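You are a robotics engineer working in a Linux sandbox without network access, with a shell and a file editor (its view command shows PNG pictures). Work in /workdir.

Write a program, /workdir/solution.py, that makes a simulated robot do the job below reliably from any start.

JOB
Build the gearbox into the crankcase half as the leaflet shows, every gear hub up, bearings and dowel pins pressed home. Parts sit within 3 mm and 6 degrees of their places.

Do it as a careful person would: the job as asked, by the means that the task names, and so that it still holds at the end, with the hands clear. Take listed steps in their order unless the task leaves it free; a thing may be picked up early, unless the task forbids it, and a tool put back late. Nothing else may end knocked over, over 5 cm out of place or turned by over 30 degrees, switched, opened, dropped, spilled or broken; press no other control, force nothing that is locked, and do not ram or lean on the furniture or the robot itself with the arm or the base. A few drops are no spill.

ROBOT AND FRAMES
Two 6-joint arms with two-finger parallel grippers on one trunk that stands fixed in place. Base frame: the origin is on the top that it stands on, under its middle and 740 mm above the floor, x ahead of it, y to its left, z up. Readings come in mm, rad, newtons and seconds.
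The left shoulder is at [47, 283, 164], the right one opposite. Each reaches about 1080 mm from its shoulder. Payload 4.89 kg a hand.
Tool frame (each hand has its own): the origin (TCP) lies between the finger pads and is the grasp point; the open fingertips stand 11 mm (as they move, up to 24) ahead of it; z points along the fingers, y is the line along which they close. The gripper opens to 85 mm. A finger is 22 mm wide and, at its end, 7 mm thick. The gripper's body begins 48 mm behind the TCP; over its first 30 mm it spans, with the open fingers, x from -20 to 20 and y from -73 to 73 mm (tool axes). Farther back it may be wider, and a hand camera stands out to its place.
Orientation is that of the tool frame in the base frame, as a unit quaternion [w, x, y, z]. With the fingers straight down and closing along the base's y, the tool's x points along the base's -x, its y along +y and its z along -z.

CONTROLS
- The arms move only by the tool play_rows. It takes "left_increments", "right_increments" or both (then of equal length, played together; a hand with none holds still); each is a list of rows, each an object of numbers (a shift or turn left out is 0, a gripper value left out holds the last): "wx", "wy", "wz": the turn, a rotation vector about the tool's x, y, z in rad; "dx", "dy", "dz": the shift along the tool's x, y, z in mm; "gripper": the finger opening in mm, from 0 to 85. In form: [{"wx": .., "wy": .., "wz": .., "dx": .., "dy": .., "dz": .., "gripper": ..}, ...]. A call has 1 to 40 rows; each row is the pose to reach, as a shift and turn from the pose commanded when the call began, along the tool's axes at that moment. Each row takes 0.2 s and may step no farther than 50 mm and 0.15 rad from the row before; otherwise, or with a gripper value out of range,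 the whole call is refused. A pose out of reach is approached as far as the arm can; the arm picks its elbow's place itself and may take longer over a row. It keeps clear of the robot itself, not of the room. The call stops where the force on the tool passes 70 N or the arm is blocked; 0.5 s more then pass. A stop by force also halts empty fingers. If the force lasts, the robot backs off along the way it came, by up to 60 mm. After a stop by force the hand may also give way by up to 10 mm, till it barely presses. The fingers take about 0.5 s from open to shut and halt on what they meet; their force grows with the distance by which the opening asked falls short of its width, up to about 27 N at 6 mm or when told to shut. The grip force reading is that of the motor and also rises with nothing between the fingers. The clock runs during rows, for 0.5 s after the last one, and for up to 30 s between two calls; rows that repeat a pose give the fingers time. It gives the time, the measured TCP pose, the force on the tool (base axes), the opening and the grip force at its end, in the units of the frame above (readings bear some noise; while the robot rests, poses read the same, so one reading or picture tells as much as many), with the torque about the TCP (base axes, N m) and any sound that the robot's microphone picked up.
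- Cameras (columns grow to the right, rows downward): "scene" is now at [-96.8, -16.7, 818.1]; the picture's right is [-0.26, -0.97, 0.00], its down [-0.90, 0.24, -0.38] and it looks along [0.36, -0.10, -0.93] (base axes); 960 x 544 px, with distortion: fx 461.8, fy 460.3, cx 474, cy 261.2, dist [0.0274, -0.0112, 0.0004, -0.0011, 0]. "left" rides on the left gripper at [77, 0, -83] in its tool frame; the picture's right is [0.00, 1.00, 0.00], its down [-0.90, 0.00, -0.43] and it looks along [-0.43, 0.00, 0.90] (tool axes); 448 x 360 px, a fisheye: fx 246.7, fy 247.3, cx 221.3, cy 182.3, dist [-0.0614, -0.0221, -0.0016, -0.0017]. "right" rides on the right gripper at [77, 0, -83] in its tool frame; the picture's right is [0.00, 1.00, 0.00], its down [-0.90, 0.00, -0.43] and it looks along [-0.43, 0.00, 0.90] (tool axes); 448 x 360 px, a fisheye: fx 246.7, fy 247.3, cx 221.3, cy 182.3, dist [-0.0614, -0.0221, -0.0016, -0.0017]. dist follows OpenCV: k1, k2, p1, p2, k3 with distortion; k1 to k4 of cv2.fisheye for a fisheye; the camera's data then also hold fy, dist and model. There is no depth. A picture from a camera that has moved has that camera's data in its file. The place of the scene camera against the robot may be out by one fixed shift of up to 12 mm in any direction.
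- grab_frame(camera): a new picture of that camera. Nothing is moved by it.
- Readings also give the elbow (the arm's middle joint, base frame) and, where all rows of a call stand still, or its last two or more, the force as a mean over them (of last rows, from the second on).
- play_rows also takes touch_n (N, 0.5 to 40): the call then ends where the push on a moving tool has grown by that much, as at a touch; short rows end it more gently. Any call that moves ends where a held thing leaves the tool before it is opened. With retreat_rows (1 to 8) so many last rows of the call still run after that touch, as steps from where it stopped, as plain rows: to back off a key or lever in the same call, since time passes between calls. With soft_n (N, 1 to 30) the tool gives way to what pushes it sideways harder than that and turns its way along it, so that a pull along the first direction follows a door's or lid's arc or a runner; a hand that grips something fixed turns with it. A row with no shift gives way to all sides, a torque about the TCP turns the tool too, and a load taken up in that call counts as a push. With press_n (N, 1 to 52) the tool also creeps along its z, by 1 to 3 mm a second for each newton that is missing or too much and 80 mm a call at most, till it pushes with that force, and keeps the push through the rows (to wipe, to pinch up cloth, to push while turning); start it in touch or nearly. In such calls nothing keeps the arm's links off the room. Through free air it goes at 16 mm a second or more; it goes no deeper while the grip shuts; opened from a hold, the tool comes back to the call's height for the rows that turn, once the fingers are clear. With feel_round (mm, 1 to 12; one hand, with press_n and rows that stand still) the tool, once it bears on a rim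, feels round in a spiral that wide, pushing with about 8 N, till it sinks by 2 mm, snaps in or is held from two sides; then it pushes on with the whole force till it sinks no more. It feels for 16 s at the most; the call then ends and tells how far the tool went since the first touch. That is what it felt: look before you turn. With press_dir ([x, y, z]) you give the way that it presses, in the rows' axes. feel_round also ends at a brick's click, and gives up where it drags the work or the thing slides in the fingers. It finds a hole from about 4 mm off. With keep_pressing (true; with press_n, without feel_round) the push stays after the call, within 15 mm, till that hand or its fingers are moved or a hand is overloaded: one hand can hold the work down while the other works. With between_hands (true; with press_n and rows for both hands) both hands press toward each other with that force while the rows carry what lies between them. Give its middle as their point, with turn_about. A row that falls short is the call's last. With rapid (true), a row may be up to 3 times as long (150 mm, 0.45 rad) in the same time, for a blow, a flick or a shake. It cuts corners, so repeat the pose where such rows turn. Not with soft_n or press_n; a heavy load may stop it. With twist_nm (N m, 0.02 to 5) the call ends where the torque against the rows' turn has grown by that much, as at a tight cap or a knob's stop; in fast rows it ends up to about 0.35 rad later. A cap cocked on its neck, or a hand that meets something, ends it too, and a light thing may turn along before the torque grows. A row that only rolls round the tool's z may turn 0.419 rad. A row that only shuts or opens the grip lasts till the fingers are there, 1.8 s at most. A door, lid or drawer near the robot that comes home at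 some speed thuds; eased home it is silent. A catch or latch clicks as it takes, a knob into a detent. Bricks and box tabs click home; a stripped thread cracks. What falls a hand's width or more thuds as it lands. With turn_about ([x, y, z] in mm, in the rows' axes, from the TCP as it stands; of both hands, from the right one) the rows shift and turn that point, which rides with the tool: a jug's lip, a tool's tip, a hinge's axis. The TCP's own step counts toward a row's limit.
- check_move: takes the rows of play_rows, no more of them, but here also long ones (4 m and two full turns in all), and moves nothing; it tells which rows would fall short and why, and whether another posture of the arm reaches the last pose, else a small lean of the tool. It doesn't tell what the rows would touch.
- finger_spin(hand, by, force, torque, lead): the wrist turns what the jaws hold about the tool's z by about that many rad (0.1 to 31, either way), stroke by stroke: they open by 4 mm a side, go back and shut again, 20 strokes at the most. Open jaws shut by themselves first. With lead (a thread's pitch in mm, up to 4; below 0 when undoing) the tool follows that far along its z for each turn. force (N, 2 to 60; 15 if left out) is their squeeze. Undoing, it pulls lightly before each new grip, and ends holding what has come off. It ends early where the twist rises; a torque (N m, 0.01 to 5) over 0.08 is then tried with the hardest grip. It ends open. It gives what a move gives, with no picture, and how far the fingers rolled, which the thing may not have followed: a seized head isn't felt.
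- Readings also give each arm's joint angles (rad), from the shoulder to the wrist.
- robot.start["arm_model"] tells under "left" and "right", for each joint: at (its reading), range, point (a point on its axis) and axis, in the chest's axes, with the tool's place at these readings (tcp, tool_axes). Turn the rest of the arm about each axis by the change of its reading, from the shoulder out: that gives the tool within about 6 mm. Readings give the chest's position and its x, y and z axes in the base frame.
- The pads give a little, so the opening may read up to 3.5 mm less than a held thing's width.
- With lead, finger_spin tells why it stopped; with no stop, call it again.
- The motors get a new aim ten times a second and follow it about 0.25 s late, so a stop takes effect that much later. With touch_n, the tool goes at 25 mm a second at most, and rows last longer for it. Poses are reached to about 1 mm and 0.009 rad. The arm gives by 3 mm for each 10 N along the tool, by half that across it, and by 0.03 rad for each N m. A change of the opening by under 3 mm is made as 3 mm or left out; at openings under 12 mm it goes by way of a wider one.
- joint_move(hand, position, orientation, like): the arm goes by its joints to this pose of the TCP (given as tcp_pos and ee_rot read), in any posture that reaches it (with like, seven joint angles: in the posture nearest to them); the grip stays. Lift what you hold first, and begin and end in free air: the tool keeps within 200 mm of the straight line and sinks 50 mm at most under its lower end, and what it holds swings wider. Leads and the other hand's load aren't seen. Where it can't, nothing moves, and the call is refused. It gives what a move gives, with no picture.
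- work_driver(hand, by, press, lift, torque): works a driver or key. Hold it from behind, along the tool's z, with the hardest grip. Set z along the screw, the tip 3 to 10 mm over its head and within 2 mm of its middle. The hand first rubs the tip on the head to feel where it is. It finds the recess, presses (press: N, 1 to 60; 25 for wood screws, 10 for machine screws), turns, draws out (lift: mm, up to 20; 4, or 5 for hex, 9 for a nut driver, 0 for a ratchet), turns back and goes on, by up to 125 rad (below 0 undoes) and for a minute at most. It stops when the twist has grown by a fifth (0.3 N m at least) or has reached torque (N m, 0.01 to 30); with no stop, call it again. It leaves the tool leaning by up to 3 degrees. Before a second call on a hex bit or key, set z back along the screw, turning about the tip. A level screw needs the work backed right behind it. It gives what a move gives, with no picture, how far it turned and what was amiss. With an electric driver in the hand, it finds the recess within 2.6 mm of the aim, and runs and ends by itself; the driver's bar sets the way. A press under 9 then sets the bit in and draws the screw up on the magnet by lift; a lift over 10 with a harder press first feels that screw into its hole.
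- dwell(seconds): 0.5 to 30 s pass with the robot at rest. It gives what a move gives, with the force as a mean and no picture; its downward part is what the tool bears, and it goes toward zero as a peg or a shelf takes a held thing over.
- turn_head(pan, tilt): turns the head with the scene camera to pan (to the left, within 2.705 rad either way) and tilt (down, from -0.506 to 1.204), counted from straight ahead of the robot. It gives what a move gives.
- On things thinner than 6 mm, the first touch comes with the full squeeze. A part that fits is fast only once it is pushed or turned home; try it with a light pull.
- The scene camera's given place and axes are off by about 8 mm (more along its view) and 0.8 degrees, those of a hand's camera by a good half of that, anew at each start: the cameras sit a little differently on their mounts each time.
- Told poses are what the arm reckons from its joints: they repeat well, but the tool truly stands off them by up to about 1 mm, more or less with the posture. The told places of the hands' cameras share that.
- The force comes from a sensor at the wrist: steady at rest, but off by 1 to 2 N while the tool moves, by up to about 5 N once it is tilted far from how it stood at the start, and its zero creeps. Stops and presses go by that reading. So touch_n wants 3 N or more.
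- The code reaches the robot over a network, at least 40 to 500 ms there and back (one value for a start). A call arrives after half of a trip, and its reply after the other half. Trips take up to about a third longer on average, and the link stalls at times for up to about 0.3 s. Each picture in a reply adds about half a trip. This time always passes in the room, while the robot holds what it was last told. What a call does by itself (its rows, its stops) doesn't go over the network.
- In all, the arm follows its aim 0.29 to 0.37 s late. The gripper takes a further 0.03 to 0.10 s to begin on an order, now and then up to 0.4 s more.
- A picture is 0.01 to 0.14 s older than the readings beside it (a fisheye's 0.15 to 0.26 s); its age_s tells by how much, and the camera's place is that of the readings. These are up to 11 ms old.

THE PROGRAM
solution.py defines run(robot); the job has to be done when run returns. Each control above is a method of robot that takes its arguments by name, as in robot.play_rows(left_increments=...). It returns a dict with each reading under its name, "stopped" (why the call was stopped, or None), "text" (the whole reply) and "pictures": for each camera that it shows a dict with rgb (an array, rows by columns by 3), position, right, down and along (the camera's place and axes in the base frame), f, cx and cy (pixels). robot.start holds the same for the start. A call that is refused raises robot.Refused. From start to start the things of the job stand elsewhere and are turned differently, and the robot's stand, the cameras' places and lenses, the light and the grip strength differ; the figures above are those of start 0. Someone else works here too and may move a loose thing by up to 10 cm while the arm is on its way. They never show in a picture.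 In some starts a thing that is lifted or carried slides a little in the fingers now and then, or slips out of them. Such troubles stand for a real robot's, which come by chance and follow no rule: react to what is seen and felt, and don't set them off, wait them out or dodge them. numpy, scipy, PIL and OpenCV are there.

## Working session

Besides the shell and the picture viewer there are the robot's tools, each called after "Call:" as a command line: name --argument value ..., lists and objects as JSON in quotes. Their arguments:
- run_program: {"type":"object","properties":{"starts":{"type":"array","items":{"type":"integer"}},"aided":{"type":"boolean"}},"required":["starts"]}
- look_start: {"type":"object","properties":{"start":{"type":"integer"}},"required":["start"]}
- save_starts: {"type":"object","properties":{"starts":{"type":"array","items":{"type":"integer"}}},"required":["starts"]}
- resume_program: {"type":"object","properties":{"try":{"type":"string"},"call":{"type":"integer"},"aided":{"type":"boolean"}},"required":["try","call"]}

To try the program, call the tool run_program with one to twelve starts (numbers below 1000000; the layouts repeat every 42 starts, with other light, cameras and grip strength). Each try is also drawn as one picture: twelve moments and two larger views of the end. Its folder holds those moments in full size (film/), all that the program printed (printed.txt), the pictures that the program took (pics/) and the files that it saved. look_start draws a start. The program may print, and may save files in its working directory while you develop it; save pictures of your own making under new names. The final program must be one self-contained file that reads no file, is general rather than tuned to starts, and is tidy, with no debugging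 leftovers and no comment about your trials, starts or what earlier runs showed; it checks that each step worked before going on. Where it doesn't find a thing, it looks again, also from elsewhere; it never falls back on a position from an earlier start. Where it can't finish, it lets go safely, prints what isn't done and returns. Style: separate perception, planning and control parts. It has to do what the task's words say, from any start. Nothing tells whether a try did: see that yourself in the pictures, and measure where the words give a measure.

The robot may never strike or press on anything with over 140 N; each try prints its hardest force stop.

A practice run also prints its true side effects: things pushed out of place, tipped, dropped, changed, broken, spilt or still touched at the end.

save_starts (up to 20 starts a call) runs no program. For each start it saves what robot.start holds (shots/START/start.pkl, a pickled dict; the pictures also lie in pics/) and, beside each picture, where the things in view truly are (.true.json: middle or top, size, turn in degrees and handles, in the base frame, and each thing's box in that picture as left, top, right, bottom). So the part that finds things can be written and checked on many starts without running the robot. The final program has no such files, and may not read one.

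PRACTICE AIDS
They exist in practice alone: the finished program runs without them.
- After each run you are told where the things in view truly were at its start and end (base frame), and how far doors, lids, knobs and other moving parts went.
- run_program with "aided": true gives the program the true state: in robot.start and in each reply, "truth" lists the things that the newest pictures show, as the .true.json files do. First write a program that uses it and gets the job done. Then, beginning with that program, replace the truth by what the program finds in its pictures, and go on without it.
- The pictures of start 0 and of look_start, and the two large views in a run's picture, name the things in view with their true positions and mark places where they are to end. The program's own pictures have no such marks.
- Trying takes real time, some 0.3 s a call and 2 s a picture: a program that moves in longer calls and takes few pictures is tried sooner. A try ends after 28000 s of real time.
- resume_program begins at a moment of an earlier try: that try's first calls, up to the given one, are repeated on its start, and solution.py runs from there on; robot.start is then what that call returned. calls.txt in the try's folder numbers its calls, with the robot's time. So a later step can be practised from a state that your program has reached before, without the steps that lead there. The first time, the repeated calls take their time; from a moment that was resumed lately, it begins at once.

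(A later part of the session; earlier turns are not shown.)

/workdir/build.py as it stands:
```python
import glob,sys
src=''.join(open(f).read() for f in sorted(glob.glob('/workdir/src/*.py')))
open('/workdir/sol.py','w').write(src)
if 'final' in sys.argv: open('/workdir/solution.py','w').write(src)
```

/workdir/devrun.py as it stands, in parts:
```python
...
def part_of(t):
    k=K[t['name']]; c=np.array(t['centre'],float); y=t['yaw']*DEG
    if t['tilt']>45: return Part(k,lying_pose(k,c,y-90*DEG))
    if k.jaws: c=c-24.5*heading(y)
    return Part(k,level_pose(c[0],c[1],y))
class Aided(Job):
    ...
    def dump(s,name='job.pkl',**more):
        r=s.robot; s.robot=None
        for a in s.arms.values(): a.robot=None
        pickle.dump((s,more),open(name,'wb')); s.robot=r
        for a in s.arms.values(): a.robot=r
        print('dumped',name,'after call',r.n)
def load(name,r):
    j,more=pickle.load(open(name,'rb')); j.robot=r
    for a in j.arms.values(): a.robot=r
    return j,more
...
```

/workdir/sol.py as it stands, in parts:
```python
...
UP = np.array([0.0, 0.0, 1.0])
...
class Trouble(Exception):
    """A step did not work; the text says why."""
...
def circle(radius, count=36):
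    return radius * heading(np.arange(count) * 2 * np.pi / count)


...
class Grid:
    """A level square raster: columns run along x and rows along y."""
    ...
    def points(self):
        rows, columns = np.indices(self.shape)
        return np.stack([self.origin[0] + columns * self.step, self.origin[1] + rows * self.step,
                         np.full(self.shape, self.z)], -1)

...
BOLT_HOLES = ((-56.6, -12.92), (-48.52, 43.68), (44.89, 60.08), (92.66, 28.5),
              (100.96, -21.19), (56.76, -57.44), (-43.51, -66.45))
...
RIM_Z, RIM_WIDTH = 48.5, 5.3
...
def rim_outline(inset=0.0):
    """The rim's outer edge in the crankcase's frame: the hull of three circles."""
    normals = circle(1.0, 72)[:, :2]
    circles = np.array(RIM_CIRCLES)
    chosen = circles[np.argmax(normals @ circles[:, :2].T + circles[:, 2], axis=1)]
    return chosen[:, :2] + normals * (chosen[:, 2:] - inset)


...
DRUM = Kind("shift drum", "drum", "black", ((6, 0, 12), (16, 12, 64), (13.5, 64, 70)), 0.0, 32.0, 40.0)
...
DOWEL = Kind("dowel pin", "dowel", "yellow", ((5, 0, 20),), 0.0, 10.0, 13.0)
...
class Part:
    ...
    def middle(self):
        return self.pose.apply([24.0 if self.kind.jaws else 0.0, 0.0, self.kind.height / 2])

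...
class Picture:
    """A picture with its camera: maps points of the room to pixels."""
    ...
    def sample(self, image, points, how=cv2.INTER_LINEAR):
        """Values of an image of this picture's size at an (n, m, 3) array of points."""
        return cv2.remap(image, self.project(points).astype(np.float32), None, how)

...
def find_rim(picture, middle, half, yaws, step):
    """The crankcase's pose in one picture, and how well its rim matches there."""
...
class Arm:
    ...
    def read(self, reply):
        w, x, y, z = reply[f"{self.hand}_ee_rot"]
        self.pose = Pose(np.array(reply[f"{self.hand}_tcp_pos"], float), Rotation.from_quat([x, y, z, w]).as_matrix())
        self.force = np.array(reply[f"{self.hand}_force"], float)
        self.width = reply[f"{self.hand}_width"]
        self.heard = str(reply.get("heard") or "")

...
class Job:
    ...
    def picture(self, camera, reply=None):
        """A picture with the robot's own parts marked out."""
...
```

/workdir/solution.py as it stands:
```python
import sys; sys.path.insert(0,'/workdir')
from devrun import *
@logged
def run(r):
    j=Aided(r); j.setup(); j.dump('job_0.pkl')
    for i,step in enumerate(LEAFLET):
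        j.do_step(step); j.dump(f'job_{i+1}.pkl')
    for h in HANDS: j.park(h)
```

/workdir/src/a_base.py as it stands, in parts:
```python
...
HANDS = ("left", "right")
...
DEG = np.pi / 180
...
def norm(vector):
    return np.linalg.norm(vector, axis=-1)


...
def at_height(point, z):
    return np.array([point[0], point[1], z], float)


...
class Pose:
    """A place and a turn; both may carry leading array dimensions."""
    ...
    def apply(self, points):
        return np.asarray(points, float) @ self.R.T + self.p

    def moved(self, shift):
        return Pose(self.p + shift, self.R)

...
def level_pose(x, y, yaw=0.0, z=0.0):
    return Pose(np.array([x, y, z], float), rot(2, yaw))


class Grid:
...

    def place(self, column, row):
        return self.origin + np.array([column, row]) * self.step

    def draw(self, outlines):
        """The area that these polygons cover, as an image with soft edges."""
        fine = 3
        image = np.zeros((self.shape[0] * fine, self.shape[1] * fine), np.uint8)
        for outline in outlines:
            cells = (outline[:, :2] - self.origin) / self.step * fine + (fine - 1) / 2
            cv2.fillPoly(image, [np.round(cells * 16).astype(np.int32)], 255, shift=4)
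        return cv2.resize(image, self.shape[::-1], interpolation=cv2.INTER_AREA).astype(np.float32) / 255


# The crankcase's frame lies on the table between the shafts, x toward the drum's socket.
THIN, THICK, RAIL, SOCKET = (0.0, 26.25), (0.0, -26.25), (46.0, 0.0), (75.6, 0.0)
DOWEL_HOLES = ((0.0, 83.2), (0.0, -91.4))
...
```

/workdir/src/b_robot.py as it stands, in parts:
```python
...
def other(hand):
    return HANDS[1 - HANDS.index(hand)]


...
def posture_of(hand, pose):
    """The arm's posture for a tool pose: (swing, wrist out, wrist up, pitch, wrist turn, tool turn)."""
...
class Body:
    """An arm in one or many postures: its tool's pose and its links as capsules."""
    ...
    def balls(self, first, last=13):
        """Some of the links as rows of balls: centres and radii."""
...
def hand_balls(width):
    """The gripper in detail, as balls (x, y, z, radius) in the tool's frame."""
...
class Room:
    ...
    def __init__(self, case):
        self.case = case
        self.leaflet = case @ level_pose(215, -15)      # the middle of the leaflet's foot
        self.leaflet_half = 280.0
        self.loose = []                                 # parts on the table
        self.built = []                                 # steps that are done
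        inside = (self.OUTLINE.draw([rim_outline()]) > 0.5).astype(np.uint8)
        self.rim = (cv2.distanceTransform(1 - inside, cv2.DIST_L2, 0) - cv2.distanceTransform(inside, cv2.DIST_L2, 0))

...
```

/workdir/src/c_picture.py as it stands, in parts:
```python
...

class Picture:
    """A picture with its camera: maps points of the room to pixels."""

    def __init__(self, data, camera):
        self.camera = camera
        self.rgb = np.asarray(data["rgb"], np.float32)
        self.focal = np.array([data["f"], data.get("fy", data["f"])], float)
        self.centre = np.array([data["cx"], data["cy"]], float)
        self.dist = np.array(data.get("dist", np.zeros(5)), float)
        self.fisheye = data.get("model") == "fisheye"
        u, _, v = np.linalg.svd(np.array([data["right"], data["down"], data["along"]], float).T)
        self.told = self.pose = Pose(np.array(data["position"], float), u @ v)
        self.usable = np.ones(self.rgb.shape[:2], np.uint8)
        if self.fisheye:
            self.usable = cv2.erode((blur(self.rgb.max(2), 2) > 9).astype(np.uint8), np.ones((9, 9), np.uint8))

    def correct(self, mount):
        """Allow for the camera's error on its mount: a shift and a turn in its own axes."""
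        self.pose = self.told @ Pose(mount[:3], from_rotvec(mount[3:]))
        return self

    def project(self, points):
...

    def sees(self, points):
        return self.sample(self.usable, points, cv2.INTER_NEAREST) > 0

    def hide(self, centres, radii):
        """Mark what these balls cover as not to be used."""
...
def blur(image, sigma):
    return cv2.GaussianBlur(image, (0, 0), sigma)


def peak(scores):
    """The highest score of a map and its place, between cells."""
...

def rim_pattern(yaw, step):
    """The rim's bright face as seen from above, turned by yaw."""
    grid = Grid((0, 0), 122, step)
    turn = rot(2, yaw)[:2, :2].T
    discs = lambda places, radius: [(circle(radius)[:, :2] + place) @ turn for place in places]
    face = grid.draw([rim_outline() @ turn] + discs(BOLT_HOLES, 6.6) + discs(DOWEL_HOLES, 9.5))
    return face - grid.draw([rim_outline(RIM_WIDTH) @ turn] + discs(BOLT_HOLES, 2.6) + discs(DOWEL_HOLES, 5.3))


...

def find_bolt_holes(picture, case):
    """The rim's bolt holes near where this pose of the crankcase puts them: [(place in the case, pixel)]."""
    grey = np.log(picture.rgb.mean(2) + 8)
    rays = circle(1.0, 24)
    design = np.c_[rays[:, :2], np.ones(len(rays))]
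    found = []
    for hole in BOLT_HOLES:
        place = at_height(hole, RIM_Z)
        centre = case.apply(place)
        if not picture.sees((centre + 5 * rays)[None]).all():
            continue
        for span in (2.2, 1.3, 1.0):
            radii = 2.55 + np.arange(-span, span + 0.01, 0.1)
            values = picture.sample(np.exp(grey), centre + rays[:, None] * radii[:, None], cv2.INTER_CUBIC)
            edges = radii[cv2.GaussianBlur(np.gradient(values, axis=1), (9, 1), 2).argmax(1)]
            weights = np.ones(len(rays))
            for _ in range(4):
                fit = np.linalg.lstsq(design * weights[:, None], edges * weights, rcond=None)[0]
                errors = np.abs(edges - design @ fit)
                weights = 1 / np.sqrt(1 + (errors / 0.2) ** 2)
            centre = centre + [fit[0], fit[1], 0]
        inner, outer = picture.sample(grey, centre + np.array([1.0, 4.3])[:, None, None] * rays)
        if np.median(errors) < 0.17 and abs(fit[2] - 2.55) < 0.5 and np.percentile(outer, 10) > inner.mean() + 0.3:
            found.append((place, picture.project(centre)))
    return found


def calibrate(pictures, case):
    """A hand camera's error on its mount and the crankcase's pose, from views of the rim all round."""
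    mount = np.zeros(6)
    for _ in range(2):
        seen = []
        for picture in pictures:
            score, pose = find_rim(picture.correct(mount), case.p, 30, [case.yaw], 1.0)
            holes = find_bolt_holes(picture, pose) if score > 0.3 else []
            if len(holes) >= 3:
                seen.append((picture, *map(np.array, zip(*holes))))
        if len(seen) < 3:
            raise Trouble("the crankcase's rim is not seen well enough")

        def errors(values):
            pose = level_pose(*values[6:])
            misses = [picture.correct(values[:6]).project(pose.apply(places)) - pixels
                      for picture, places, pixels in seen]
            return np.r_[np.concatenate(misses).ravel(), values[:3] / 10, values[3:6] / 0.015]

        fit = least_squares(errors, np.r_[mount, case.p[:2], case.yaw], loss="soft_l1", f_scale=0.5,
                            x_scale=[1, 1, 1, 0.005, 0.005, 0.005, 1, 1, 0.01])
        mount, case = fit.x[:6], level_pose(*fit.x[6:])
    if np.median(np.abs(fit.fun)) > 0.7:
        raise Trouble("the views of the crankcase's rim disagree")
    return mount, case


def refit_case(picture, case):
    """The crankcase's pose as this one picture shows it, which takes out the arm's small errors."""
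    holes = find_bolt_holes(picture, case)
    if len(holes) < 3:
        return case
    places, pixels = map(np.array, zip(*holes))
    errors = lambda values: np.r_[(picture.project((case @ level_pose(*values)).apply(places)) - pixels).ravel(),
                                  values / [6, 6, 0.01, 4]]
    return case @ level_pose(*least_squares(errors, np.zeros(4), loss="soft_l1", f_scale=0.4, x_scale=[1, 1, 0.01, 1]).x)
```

View /workdir/v/a.png

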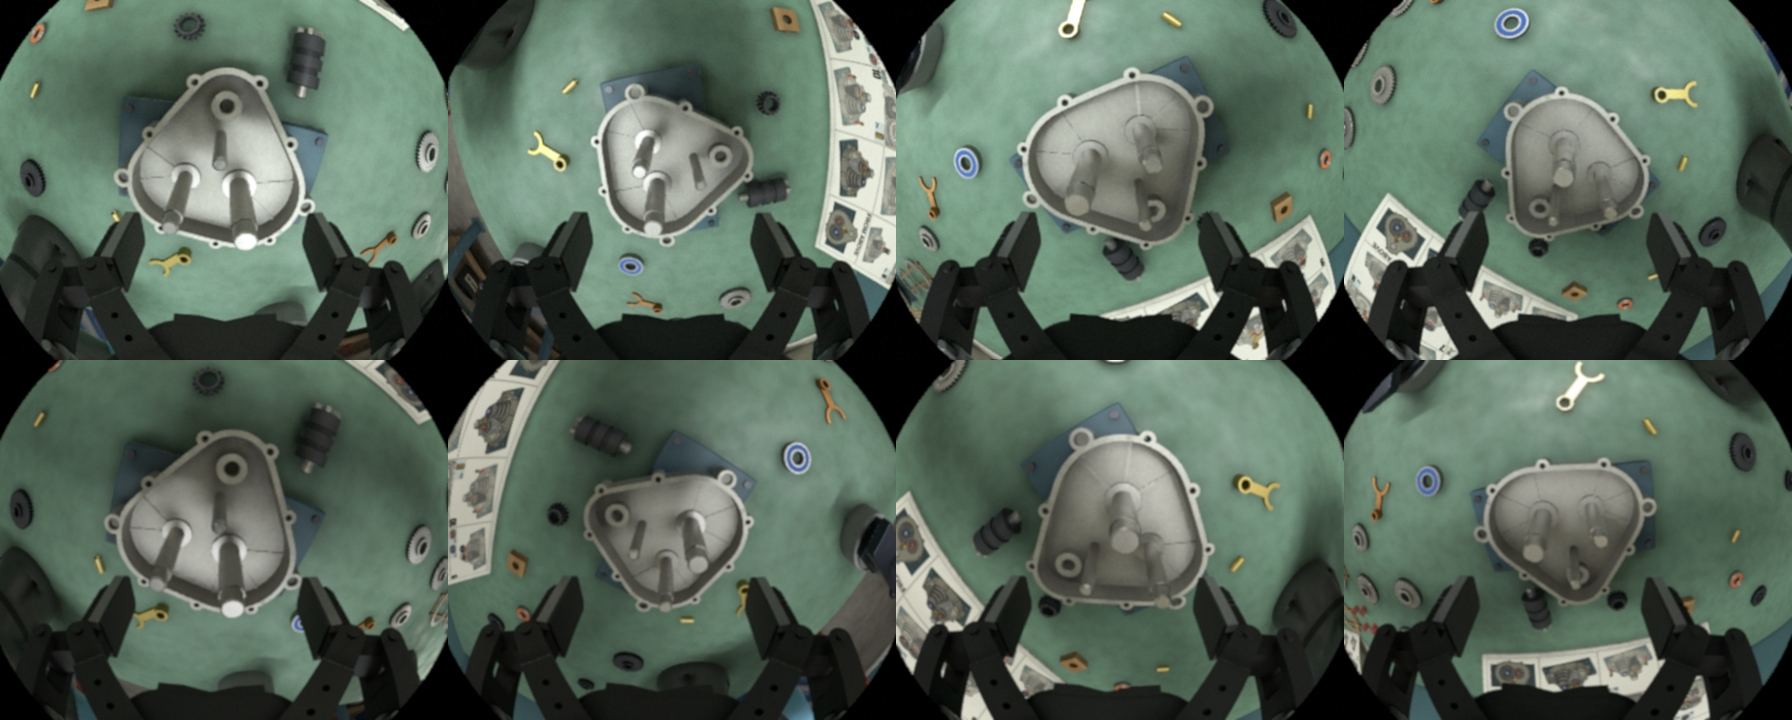

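```bash
cd /workdir && python - <<'E'
import pickle
from devrun import *
shots,extra=pickle.load(open('runs/016_start2/shots.pkl','rb'))
j,_=load('runs/016_start2/job_0.pkl',None)
ims=[]
for s in [s for s in shots if s['tag']=='cal'][::2][:4]:
        p=Picture(s['data'],s['cam']); print(p.focal,p.centre,p.dist)
        sc,pose=find_rim(p,j.room.case.p,30,[j.room.case.yaw],1.0)
        g=Grid(pose.p+[20,0,0],110,0.25,RIM_Z)
        im=p.sample(p.rgb,g.points(),cv2.INTER_CUBIC).clip(0,255).astype(np.uint8)[:,:,::-1].copy()
        for o in [rim_outline(),rim_outline(RIM_WIDTH)]+[circle(2.6)[:,:2]+h for h in BOLT_HOLES]:
            cv2.polylines(im,[((o+pose.p[:2]-g.origin)/g.step).astype(np.int32)],True,(0,0,255))
        ims.append(im)
cv2.imwrite('v/a.png',np.vstack([np.hstack(ims[:2]),np.hstack(ims[2:4])]))
E
```

```text
[246.7 247.3] [221.3 182.3] [-0.0614 -0.0221 -0.0016 -0.0017]
[246.7 247.3] [221.3 182.3] [-0.0614 -0.0221 -0.0016 -0.0017]
[246.7 247.3] [221.3 182.3] [-0.0614 -0.0221 -0.0016 -0.0017]
[246.7 247.3] [221.3 182.3] [-0.0614 -0.0221 -0.0016 -0.0017]
```

View /workdir/v/a.png

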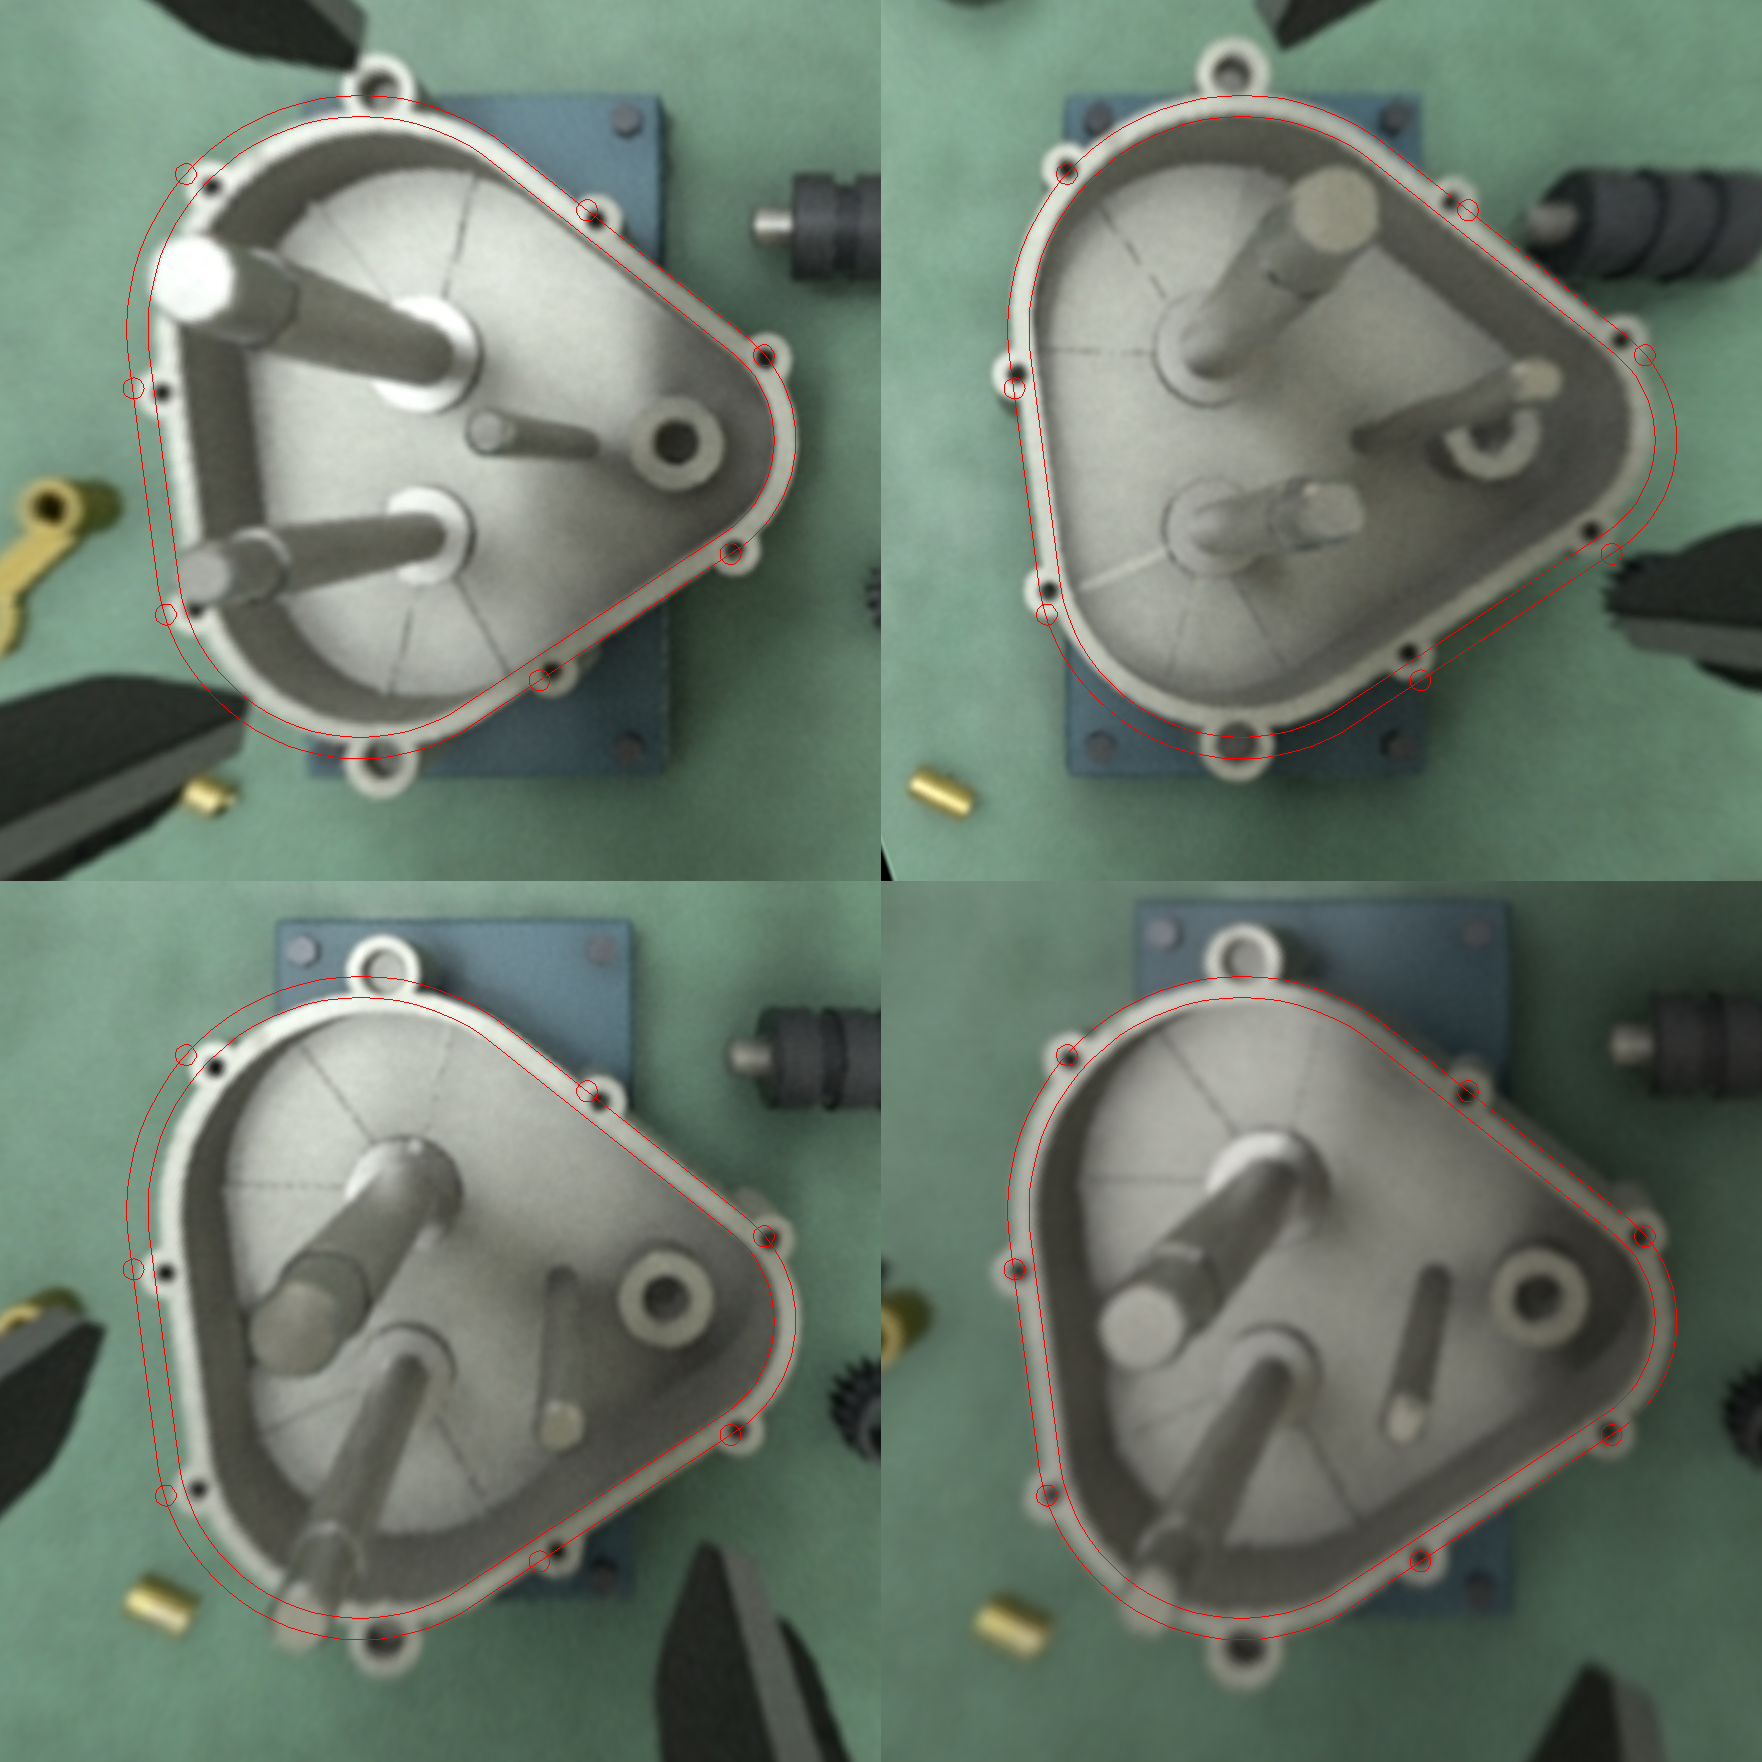

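```bash
cd /workdir && python - <<'E'
import re
s=open('src/a_base.py').read()
old=s[s.index("    def draw(self, outlines):"):s.index("# The crankcase's frame lies")]
new='''    def paint(self, shapes, count):
        """Paint (label, outline) pairs one over the other. Returns a soft mask for each of the labels 1 to count."""
        fine = 3
        image = np.zeros((self.shape[0] * fine, self.shape[1] * fine), np.uint8)
        for label, outline in shapes:
            cells = (outline[:, :2] - self.origin) / self.step * fine + (fine - 1) / 2
            cv2.fillPoly(image, [np.round(cells * 16).astype(np.int32)], label, shift=4)
        return [cv2.resize((image == label).astype(np.float32), self.shape[::-1], interpolation=cv2.INTER_AREA)
                for label in range(1, count + 1)]


'''
s=s.replace(old,new)
open('src/a_base.py','w').write(s)
s=open('src/b_robot.py').read()
s=s.replace("(self.OUTLINE.draw([rim_outline()]) > 0.5)","(self.OUTLINE.paint([(1, rim_outline())], 1)[0] > 0.5)")
open('src/b_robot.py','w').write(s)

s=open('src/c_picture.py').read()
old=s[s.index("def rim_pattern"):s.index("def find_bolt_holes")]
new='''def best_shift(picture, shapes, grid, reach):
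    """The level shift, within reach, at which painted shapes of free colours explain most of a picture's edges.

    Returns the share that they explain, and the shift.
    """
    cells = int(reach / grid.step)
    points = grid.widened(cells).points()
    seen = picture.sees(points).astype(np.float32)
    pixel, broad = picture.pixel_size(points[len(points) // 2, 0]) / grid.step, 2.5 / grid.step
    shades = picture.sample(picture.shades, points) * seen[..., None]
    shades = (shades - blur(shades, broad) / (blur(seen, broad)[..., None] + 1e-6)) * seen[..., None]
    masks = [blur(mask, 0.8 * pixel) for mask in grid.paint(shapes, max(label for label, _ in shapes))]
    masks = np.array([mask - blur(mask, broad) for mask in masks])
    inner = (slice(cells, -cells),) * 2
    flat = (masks * seen[inner]).reshape(len(masks), -1)
    unmix = np.linalg.inv(flat @ flat.T + 0.3 / grid.step ** 2 * np.eye(len(masks)))
    sums = np.array([[cv2.matchTemplate(shade, mask, cv2.TM_CCORR) for mask in masks] for shade in cv2.split(shades)])
    explained, place = peak(np.einsum("cixy,ij,cjxy->xy", sums, unmix, sums))
    return explained / (np.sum(shades[inner] ** 2) + 1e-6), at_height((place - cells) * grid.step, 0)


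# ---- the crankcase

def rim_shapes(case):
    """The rim as seen from above: 1 its bright face, 2 the inside, 3 the bolt holes, 4 the dowel holes."""
    discs = lambda label, places, radius: [(label, circle(radius)[:, :2] + place) for place in places]
    shapes = ([(1, rim_outline()), (2, rim_outline(RIM_WIDTH))] + discs(1, BOLT_HOLES, 6.6) + discs(1, DOWEL_HOLES, 9.5)
              + discs(3, BOLT_HOLES, 2.6) + discs(4, DOWEL_HOLES, 5.3))
    return [(label, outline @ case.R[:2, :2].T + case.p[:2]) for label, outline in shapes]


def find_rim(picture, middle, half, yaws, step):
    """How well the rim matches at best in one picture, and the crankcase's pose there."""
    ridges = lambda image: blur(image, 1.0 / step) - blur(image, 4.0 / step)
    grid = Grid(middle, np.add(half, 122), step, RIM_Z)
    points = grid.points()
    detail = ridges(np.log(picture.sample(picture.rgb.mean(2), points) + 8))
    detail = (np.tanh(detail / 0.06) * picture.sees(points)).astype(np.float32)
    best = (-1.0, None)
    for yaw in yaws:
        pattern = ridges(Grid((0, 0), 122, step).paint(rim_shapes(level_pose(0, 0, yaw)), 1)[0])
        score, place = peak(cv2.matchTemplate(detail, pattern / np.abs(pattern).sum(), cv2.TM_CCORR))
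        if score > best[0]:
            best = (score, level_pose(*grid.place(*(place + len(pattern) // 2)), yaw))
    return best


def find_bosses(picture, case, reach):
    """The rim's bosses near where this pose of the crankcase puts them: their places in the case and their pixels."""
    places, pixels, shapes = [], [], rim_shapes(case)
    for hole in BOLT_HOLES + DOWEL_HOLES:
        centre = case.apply(at_height(hole, RIM_Z))
        if picture.sees((centre + circle(7.0, 12))[None]).all():
            share, shift = best_shift(picture, shapes, Grid(centre, 11 if hole in DOWEL_HOLES else 9, 0.4, RIM_Z), reach)
            if share > 0.55 and np.abs(shift).max() < reach - 0.5:
                places.append(at_height(hole, RIM_Z))
                pixels.append(picture.project(centre + shift))
    return np.array(places), np.array(pixels)


'''
s=s.replace(old,new)
s=s.replace('''        self.usable = np.ones(self.rgb.shape[:2], np.uint8)
''','''        self.shades = np.log(self.rgb + 12) @ SHADES
        self.usable = np.ones(self.rgb.shape[:2], np.uint8)
''')
s=s.replace('''class Picture:''','''# From the logarithms of red, green and blue to brightness, greenness and warmth.
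SHADES = np.array([[0.3, 0.5, 0.2], [-1.0, 2.0, -1.0], [1.0, 0.0, -1.0]], np.float32).T


class Picture:''')
s=s.replace('''    def sees(self, points):''','''    def pixel_size(self, points):
        """About how many mm of a level face one pixel spans at these points."""
        rays = points - self.pose.p
        return norm(rays) ** 1.5 / np.sqrt(np.maximum(-rays[..., 2], 1)) / self.focal[0]

    def sees(self, points):''')
open('src/c_picture.py','w').write(s)
s=open('src/a_base.py').read()
s=s.replace('''    def place(self, column, row):''','''    def widened(self, cells):
        counts = np.array(self.shape[::-1]) // 2
        return Grid(self.place(*counts), (counts + cells - 0.5) * self.step, self.step, self.z)

    def place(self, column, row):''')
open('src/a_base.py','w').write(s)
E
python build.py; cat > t8.py <<'E'
import pickle,glob,time
from devrun import *
def hide_robot(p,st,cam):
    for h in HANDS:
        w,x,y,z=st[h+'_ee_rot']; pose=Pose(np.array(st[h+'_tcp_pos'],float),Rotation.from_quat([x,y,z,w]).as_matrix())
        c,r=Body(h,posture_of(h,pose)).balls(0,7 if h==cam else 13); p.hide(c,r+8)
        if h==cam:
            b=hand_balls(st[h+'_width']); b=b[b[:,2]>-70]; p.hide(pose.apply(b[:,:3]),b[:,3]+5); p.tool=pose
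    return p
def calibrate2(pictures, case):
    mounts=[np.array([0,0,d,0,0,0.]) for d in range(-15,16,5)]
    mount=max(mounts,key=lambda m:sum(find_rim(p.correct(m),case.p,35,[case.yaw],1.5)[0] for p in pictures))
    poses=[find_rim(p.correct(mount),case.p,35,[case.yaw],1.0)[1] for p in pictures]
    for reach in (4.0,2.5,2.0):
        seen=[(p,*find_bosses(p.correct(mount),pose,reach)) for p,pose in zip(pictures,poses)]
        seen=[s for s in seen if len(s[1])>=3]
        def errors(values):
            pose = level_pose(*values[6:])
            misses = [picture.correct(values[:6]).project(pose.apply(places)) - pixels for picture, places, pixels in seen]
            return np.r_[np.concatenate(misses).ravel(), values[:3] / 10, values[3:6] / 0.015]
        fit = least_squares(errors, np.r_[mount, case.p[:2], case.yaw], loss="soft_l1", f_scale=0.5, x_scale=[1, 1, 1, 0.005, 0.005, 0.005, 1, 1, 0.01])
        mount, case = fit.x[:6], level_pose(*fit.x[6:]); poses=[case]*len(pictures)
    return mount,case,np.median(np.abs(fit.fun)),[len(s[1]) for s in seen]
if __name__=='__main__':
  np.set_printoptions(suppress=True,linewidth=200)
  for run in sorted(glob.glob('runs/01[3-6]*')):
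    try: shots,_=pickle.load(open(run+'/shots.pkl','rb')); j,_=load(run+'/job_0.pkl',None)
    except Exception as e: print(run,e); continue
    for h in HANDS:
        ps=[hide_robot(Picture(s['data'],h),s['state'],h) for s in shots if s['tag']=='cal' and s['cam']==h][:5]
        if not ps: continue
        t=time.time(); m,c,res,n=calibrate2(ps,j.room.case.moved([4,-4,0]))
        old=j.arms[h].mount
        print(run[5:],h[0],m[:3].round(1),(m[3:]/DEG).round(2),c.p[:2].round(1),round(c.yaw/DEG,2),round(res,2),n,'| d',(m-old)[:3].round(1),((m-old)[3:]/DEG).round(2),(c.p-j.cases[h].p)[:2].round(1) if h in j.cases else '',round(time.time()-t,1))
E
python t8.py
```

```text
runs/013_start1 [Errno 2] No such file or directory: 'runs/013_start1/job_0.pkl'
runs/013_start10 [Errno 2] No such file or directory: 'runs/013_start10/job_0.pkl'
runs/014_start8 [Errno 2] No such file or directory: 'runs/014_start8/job_0.pkl'
runs/015_start16 [Errno 2] No such file or directory: 'runs/015_start16/job_0.pkl'
runs/015_start23 [Errno 2] No such file or directory: 'runs/015_start23/job_0.pkl'
runs/015_start31 [Errno 2] No such file or directory: 'runs/015_start31/job_0.pkl'
016_start16 l [-4.8 -1.5  1.4] [ 0.08 -0.2  -0.01] [253.9 158.4] -0.06 0.13 [8, 9, 7, 8, 9] | d [ 0.3 -0.4 -0. ] [-0.11 -0.07  0.06] [ 0.1 -0. ] 1.4
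016_start16 r [-0.7 -1.1 -3.7] [-0.22  0.16  0.22] [255.3 158.1] -0.03 0.13 [8, 9, 8, 9, 8] | d [-0. -0.  0.] [-0.02 -0.    0.07] [-0.   0.1] 1.3
016_start2 l [-1.3  5.1 -5.5] [-0.36 -0.02 -0.25] [254.8 156.8] 0.0 0.21 [8, 9, 9, 9, 9] | d [-1.3  5.1 -5.5] [-0.36 -0.02 -0.25]  2.1
016_start2 r [ 2.6  4.7 -1.7] [ 0.18  0.17 -0.37] [254.  158.1] 0.27 0.18 [8, 9, 8, 9, 9] | d [ 2.6  4.7 -1.7] [ 0.18  0.17 -0.37]  2.1
016_start23 l [-1.7  1.2  1.1] [-0.21 -0.08 -0.3 ] [304.3 208.9] 0.01 0.13 [7, 9, 9, 9, 8] | d [ 0.  -0.1  0.1] [-0.04  0.   -0.1 ] [ 0.1 -0.1] 1.5
016_start23 r [-6.6 -2.2 -4.2] [-0.1   0.44 -0.  ] [305. 208.] -0.02 0.19 [8, 9, 8, 9, 8] | d [-0.9 -0.1  0.2] [-0.03  0.26 -0.14] [ 0.1 -0.1] 1.4
016_start31 l [-0.4  3.2  4.7] [-0.33  0.14 -0.37] [255.7 108.6] -0.26 0.13 [8, 9, 9, 9, 8] | d [ 0.1 -0.   0. ] [-0.02 -0.01 -0.16] [-0.  -0.1] 1.2
016_start31 r [-4.4  2.4 10.6] [ 0.31  0.25 -0.11] [254.6 106.7] 0.25 0.1 [8, 9, 7, 9, 8] | d [-4.4  2.4 10.6] [ 0.31  0.25 -0.11]  1.6
016_start36 l [ 0.  -1.7  5.3] [-0.02  0.38  0.02] [205.3   8.2] -0.29 0.14 [7, 9, 6, 9, 9] | d [-0.2  0.   0. ] [-0.01  0.05 -0.04] [-0.  0.] 2.0
016_start36 r [ 2.1  0.6 -0.2] [-0.13  0.01 -0.15] [204.5   7.1] 0.42 0.17 [8, 9, 7, 9, 8] | d [ 0.3 -0.6  0.2] [-0.16 -0.09 -0.17] [-0.1 -0.1] 1.9
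016_start9 l [ 1.2 -2.7  4.3] [-0.06  0.05  0.14] [254.4 158.8] -0.27 0.23 [7, 9, 7, 8, 8] | d [0.3 0.2 0. ] [ 0.05 -0.07 -0.04] [ 0.1 -0.1] 1.2
016_start9 r [5.  0.5 4. ] [-0.3   0.3   0.13] [256.2 158.4] 0.05 0.11 [7, 9, 8, 9, 8] | d [-0.2 -0.   0.1] [-0.02  0.03  0.07] [0. 0.] 1.7
```

```bash
cd /workdir && python - <<'E'
s=open('src/c_picture.py').read()
s=s[:s.index("def find_bolt_holes")]+'''def calibrate(pictures, case):
    """A hand camera's error on its mount and the crankcase's pose, from views of the rim all round."""
    rims = lambda mount: [find_rim(picture.correct(mount), case.p, 35, [case.yaw], 1.5) for picture in pictures]
    mount = max((np.r_[0, 0, depth, 0, 0, 0.0] for depth in range(-15, 16, 5)),
                key=lambda mount: sum(score for score, _ in rims(mount)))
    poses = [pose for _, pose in rims(mount)]
    for reach in (4.0, 2.5, 2.0):
        seen = [(picture, *find_bosses(picture.correct(mount), pose, reach)) for picture, pose in zip(pictures, poses)]
        seen = [view for view in seen if len(view[1]) >= 3]
        if len(seen) < 3:
            raise Trouble("the crankcase's rim is not seen well enough")

        def errors(values):
            pose = level_pose(*values[6:])
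            misses = [picture.correct(values[:6]).project(pose.apply(places)) - pixels
                      for picture, places, pixels in seen]
            return np.r_[np.concatenate(misses).ravel(), values[:3] / 10, values[3:6] / 0.015]

        fit = least_squares(errors, np.r_[mount, case.p[:2], case.yaw], loss="soft_l1", f_scale=0.5,
                            x_scale=[1, 1, 1, 0.005, 0.005, 0.005, 1, 1, 0.01])
        mount, case = fit.x[:6], level_pose(*fit.x[6:])
        poses = [case] * len(pictures)
    if np.median(np.abs(fit.fun)) > 0.7:
        raise Trouble("the views of the crankcase's rim disagree")
    return mount, case


def refit_case(picture, case):
    """The crankcase's pose as this one picture shows it, which takes out the arm's small errors."""
    places, pixels = find_bosses(picture, case, 3.0)
    if len(places) < 3:
        return case
    errors = lambda values: np.r_[(picture.project((case @ level_pose(*values)).apply(places)) - pixels).ravel(),
                                  values / [6, 6, 0.01, 4]]
    fit = least_squares(errors, np.zeros(4), loss="soft_l1", f_scale=0.4, x_scale=[1, 1, 0.01, 1])
    return case @ level_pose(*fit.x)
'''
open('src/c_picture.py','w').write(s)
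E
python build.py; cat > data.py <<'E'
"dev: datasets of pictures with truth"
import pickle,glob,os
from devrun import *
def hide_robot(p,st,cam):
    for h in HANDS:
        w,x,y,z=st[h+'_ee_rot']; pose=Pose(np.array(st[h+'_tcp_pos'],float),Rotation.from_quat([x,y,z,w]).as_matrix())
        c,r=Body(h,posture_of(h,pose)).balls(0,7 if h==cam else 13); p.hide(c,r+8)
        if h==cam:
            b=hand_balls(st[h+'_width']); b=b[b[:,2]>-70]; p.hide(pose.apply(b[:,:3]),b[:,3]+2.5); p.tool=pose; p.width=st[h+'_width']
    return p
def run_data(run):
    shots,_=pickle.load(open(f'runs/{run}/shots.pkl','rb'))
    f=f'runs/{run}/mounts.pkl'
    if not os.path.exists(f):
        M={}
        p=Picture([s for s in shots if s['cam']=='scene'][-1 if run<'016' else 1]['data'],'scene')
        for h in HANDS:
            ps=[hide_robot(Picture(s['data'],h),s['state'],h) for s in shots if s['tag']=='cal' and s['cam']==h][:5]
            if len(ps)<3: continue
            sc,c=find_rim(ps[0],(250,50),(200,480),[0.],2.0)
            try: M[h]=calibrate(ps,c)
            except Trouble as e: print(run,h,e)
        pickle.dump(M,open(f,'wb'))
    M=pickle.load(open(f,'rb'))
    def pic(s):
        p=Picture(s['data'],s['cam'])
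        if s['cam'] in M: p.correct(M[s['cam']][0])
        p.tag=s['tag']; p.call=s['call']; p.truth=[part_of(t) for t in s['truth'] or [] if t['name'] in K]; p.raw=s['truth']
        return hide_robot(p,s['state'],s['cam'])
    return shots,M,pic
RUNS=sorted(os.path.basename(os.path.dirname(f)) for f in glob.glob('runs/*/shots.pkl') if f>'runs/013')
E
python - <<'E'
from data import *
import collections
np.set_printoptions(suppress=True,linewidth=200,precision=2)
D=collections.defaultdict(list); T=[]
for run in RUNS:
    shots,M,pic=run_data(run); print(run,list(M),len(shots))
    for s in shots:
        if s['cam'] not in M or not (s['tag']=='cal' or s['tag'].startswith('look')): continue
        p=pic(s)
        for part in p.truth:
            k=part.kind
            if p.pixel_size(part.middle)>1.7 or part.pose.p[2]>8 or norm((part.middle-M[s['cam']][1].p)[:2])<100: continue
            if part.middle[2]>10 and k is not DRUM: continue
            if k.family=='gear': pts=circle((k.radius-3.5+k.slices[1][0])/2+1,12)+10*UP
            elif k.family=='bearing': pts=circle((k.radius+k.bore)/2,12)+k.height*UP
            elif k.jaws: pts=np.array([[x,0,4.] for x in range(15,35,2)])
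            elif k is DOWEL: pts=np.array([[-5,0,z] for z in range(5,16,2)],float)
            else: pts=circle(5,8)+70*UP
            pts=part.pose.apply(pts)[None]
            ring=(at_height(part.middle,0)+circle((36 if k.jaws else k.radius)+14,24))[None]
            if not p.sees(pts).all() or p.sees(ring).mean()<0.5: continue
            tb=np.median(p.sample(p.shades,ring)[p.sees(ring)],0); T.append(tb)
            D[k.family+' '+k.colour].append(np.median(p.sample(p.shades,pts)[0],0)-tb)
print('table',np.percentile(T,[1,10,50,90,99],axis=0).T)
for k,v in D.items(): print(k,len(v),*np.percentile(v,[1,10,50,90,99],axis=0).T)
E
```

```text
013_start1 ['left', 'right'] 14
013_start10 [] 4
014_start8 ['left', 'right'] 32
015_start16 ['left', 'right'] 29
015_start23 ['left', 'right'] 29
015_start31 ['left', 'right'] 29
016_start16 ['left', 'right'] 102
016_start2 ['left', 'right'] 14
016_start23 ['left', 'right'] 98
016_start31 ['left', 'right'] 102
016_start36 ['left', 'right'] 90
016_start9 ['left', 'right'] 93
table [[ 4.23  4.43  4.69  5.    5.17]
 [ 0.08  0.26  0.32  0.38  0.41]
 [-0.15 -0.14 -0.03  0.09  0.15]]
gear black 249 [-1.09 -0.9  -0.51 -0.36 -0.1 ] [-0.37 -0.36 -0.33 -0.26 -0.17] [-0.06 -0.02  0.02  0.05  0.07]
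fork orange 88 [-0.3  -0.24 -0.12  0.    0.13] [-0.22 -0.19 -0.17 -0.14 -0.13] [0.85 0.93 0.97 1.01 1.03]
fork yellow 97 [0.01 0.06 0.17 0.44 0.78] [-0.29  0.05  0.08  0.1   0.11] [0.08 0.54 0.75 0.8  0.81]
drum black 48 [0.04 0.17 0.4  0.61 0.85] [-0.31 -0.29 -0.27 -0.    0.01] [-0.01  0.02  0.11  0.17  0.21]
bearing blue 68 [-0.28 -0.23 -0.16 -0.1  -0.05] [-0.53 -0.51 -0.47 -0.42 -0.37] [-0.83 -0.77 -0.65 -0.49 -0.4 ]
dowel yellow 188 [0.07 0.17 0.28 0.54 0.66] [-0.14 -0.08  0.05  0.11  0.13] [0.41 0.45 0.66 0.72 0.76]
gear silver 176 [-0.02  0.08  0.35  0.6   0.73] [-0.32 -0.31 -0.29 -0.23 -0.16] [-0.07  0.04  0.1   0.16  0.18]
bearing orange 67 [-0.13 -0.04  0.06  0.1   0.13] [-0.47 -0.44 -0.41 -0.34 -0.31] [0.65 0.77 0.96 1.25 1.3 ]
```

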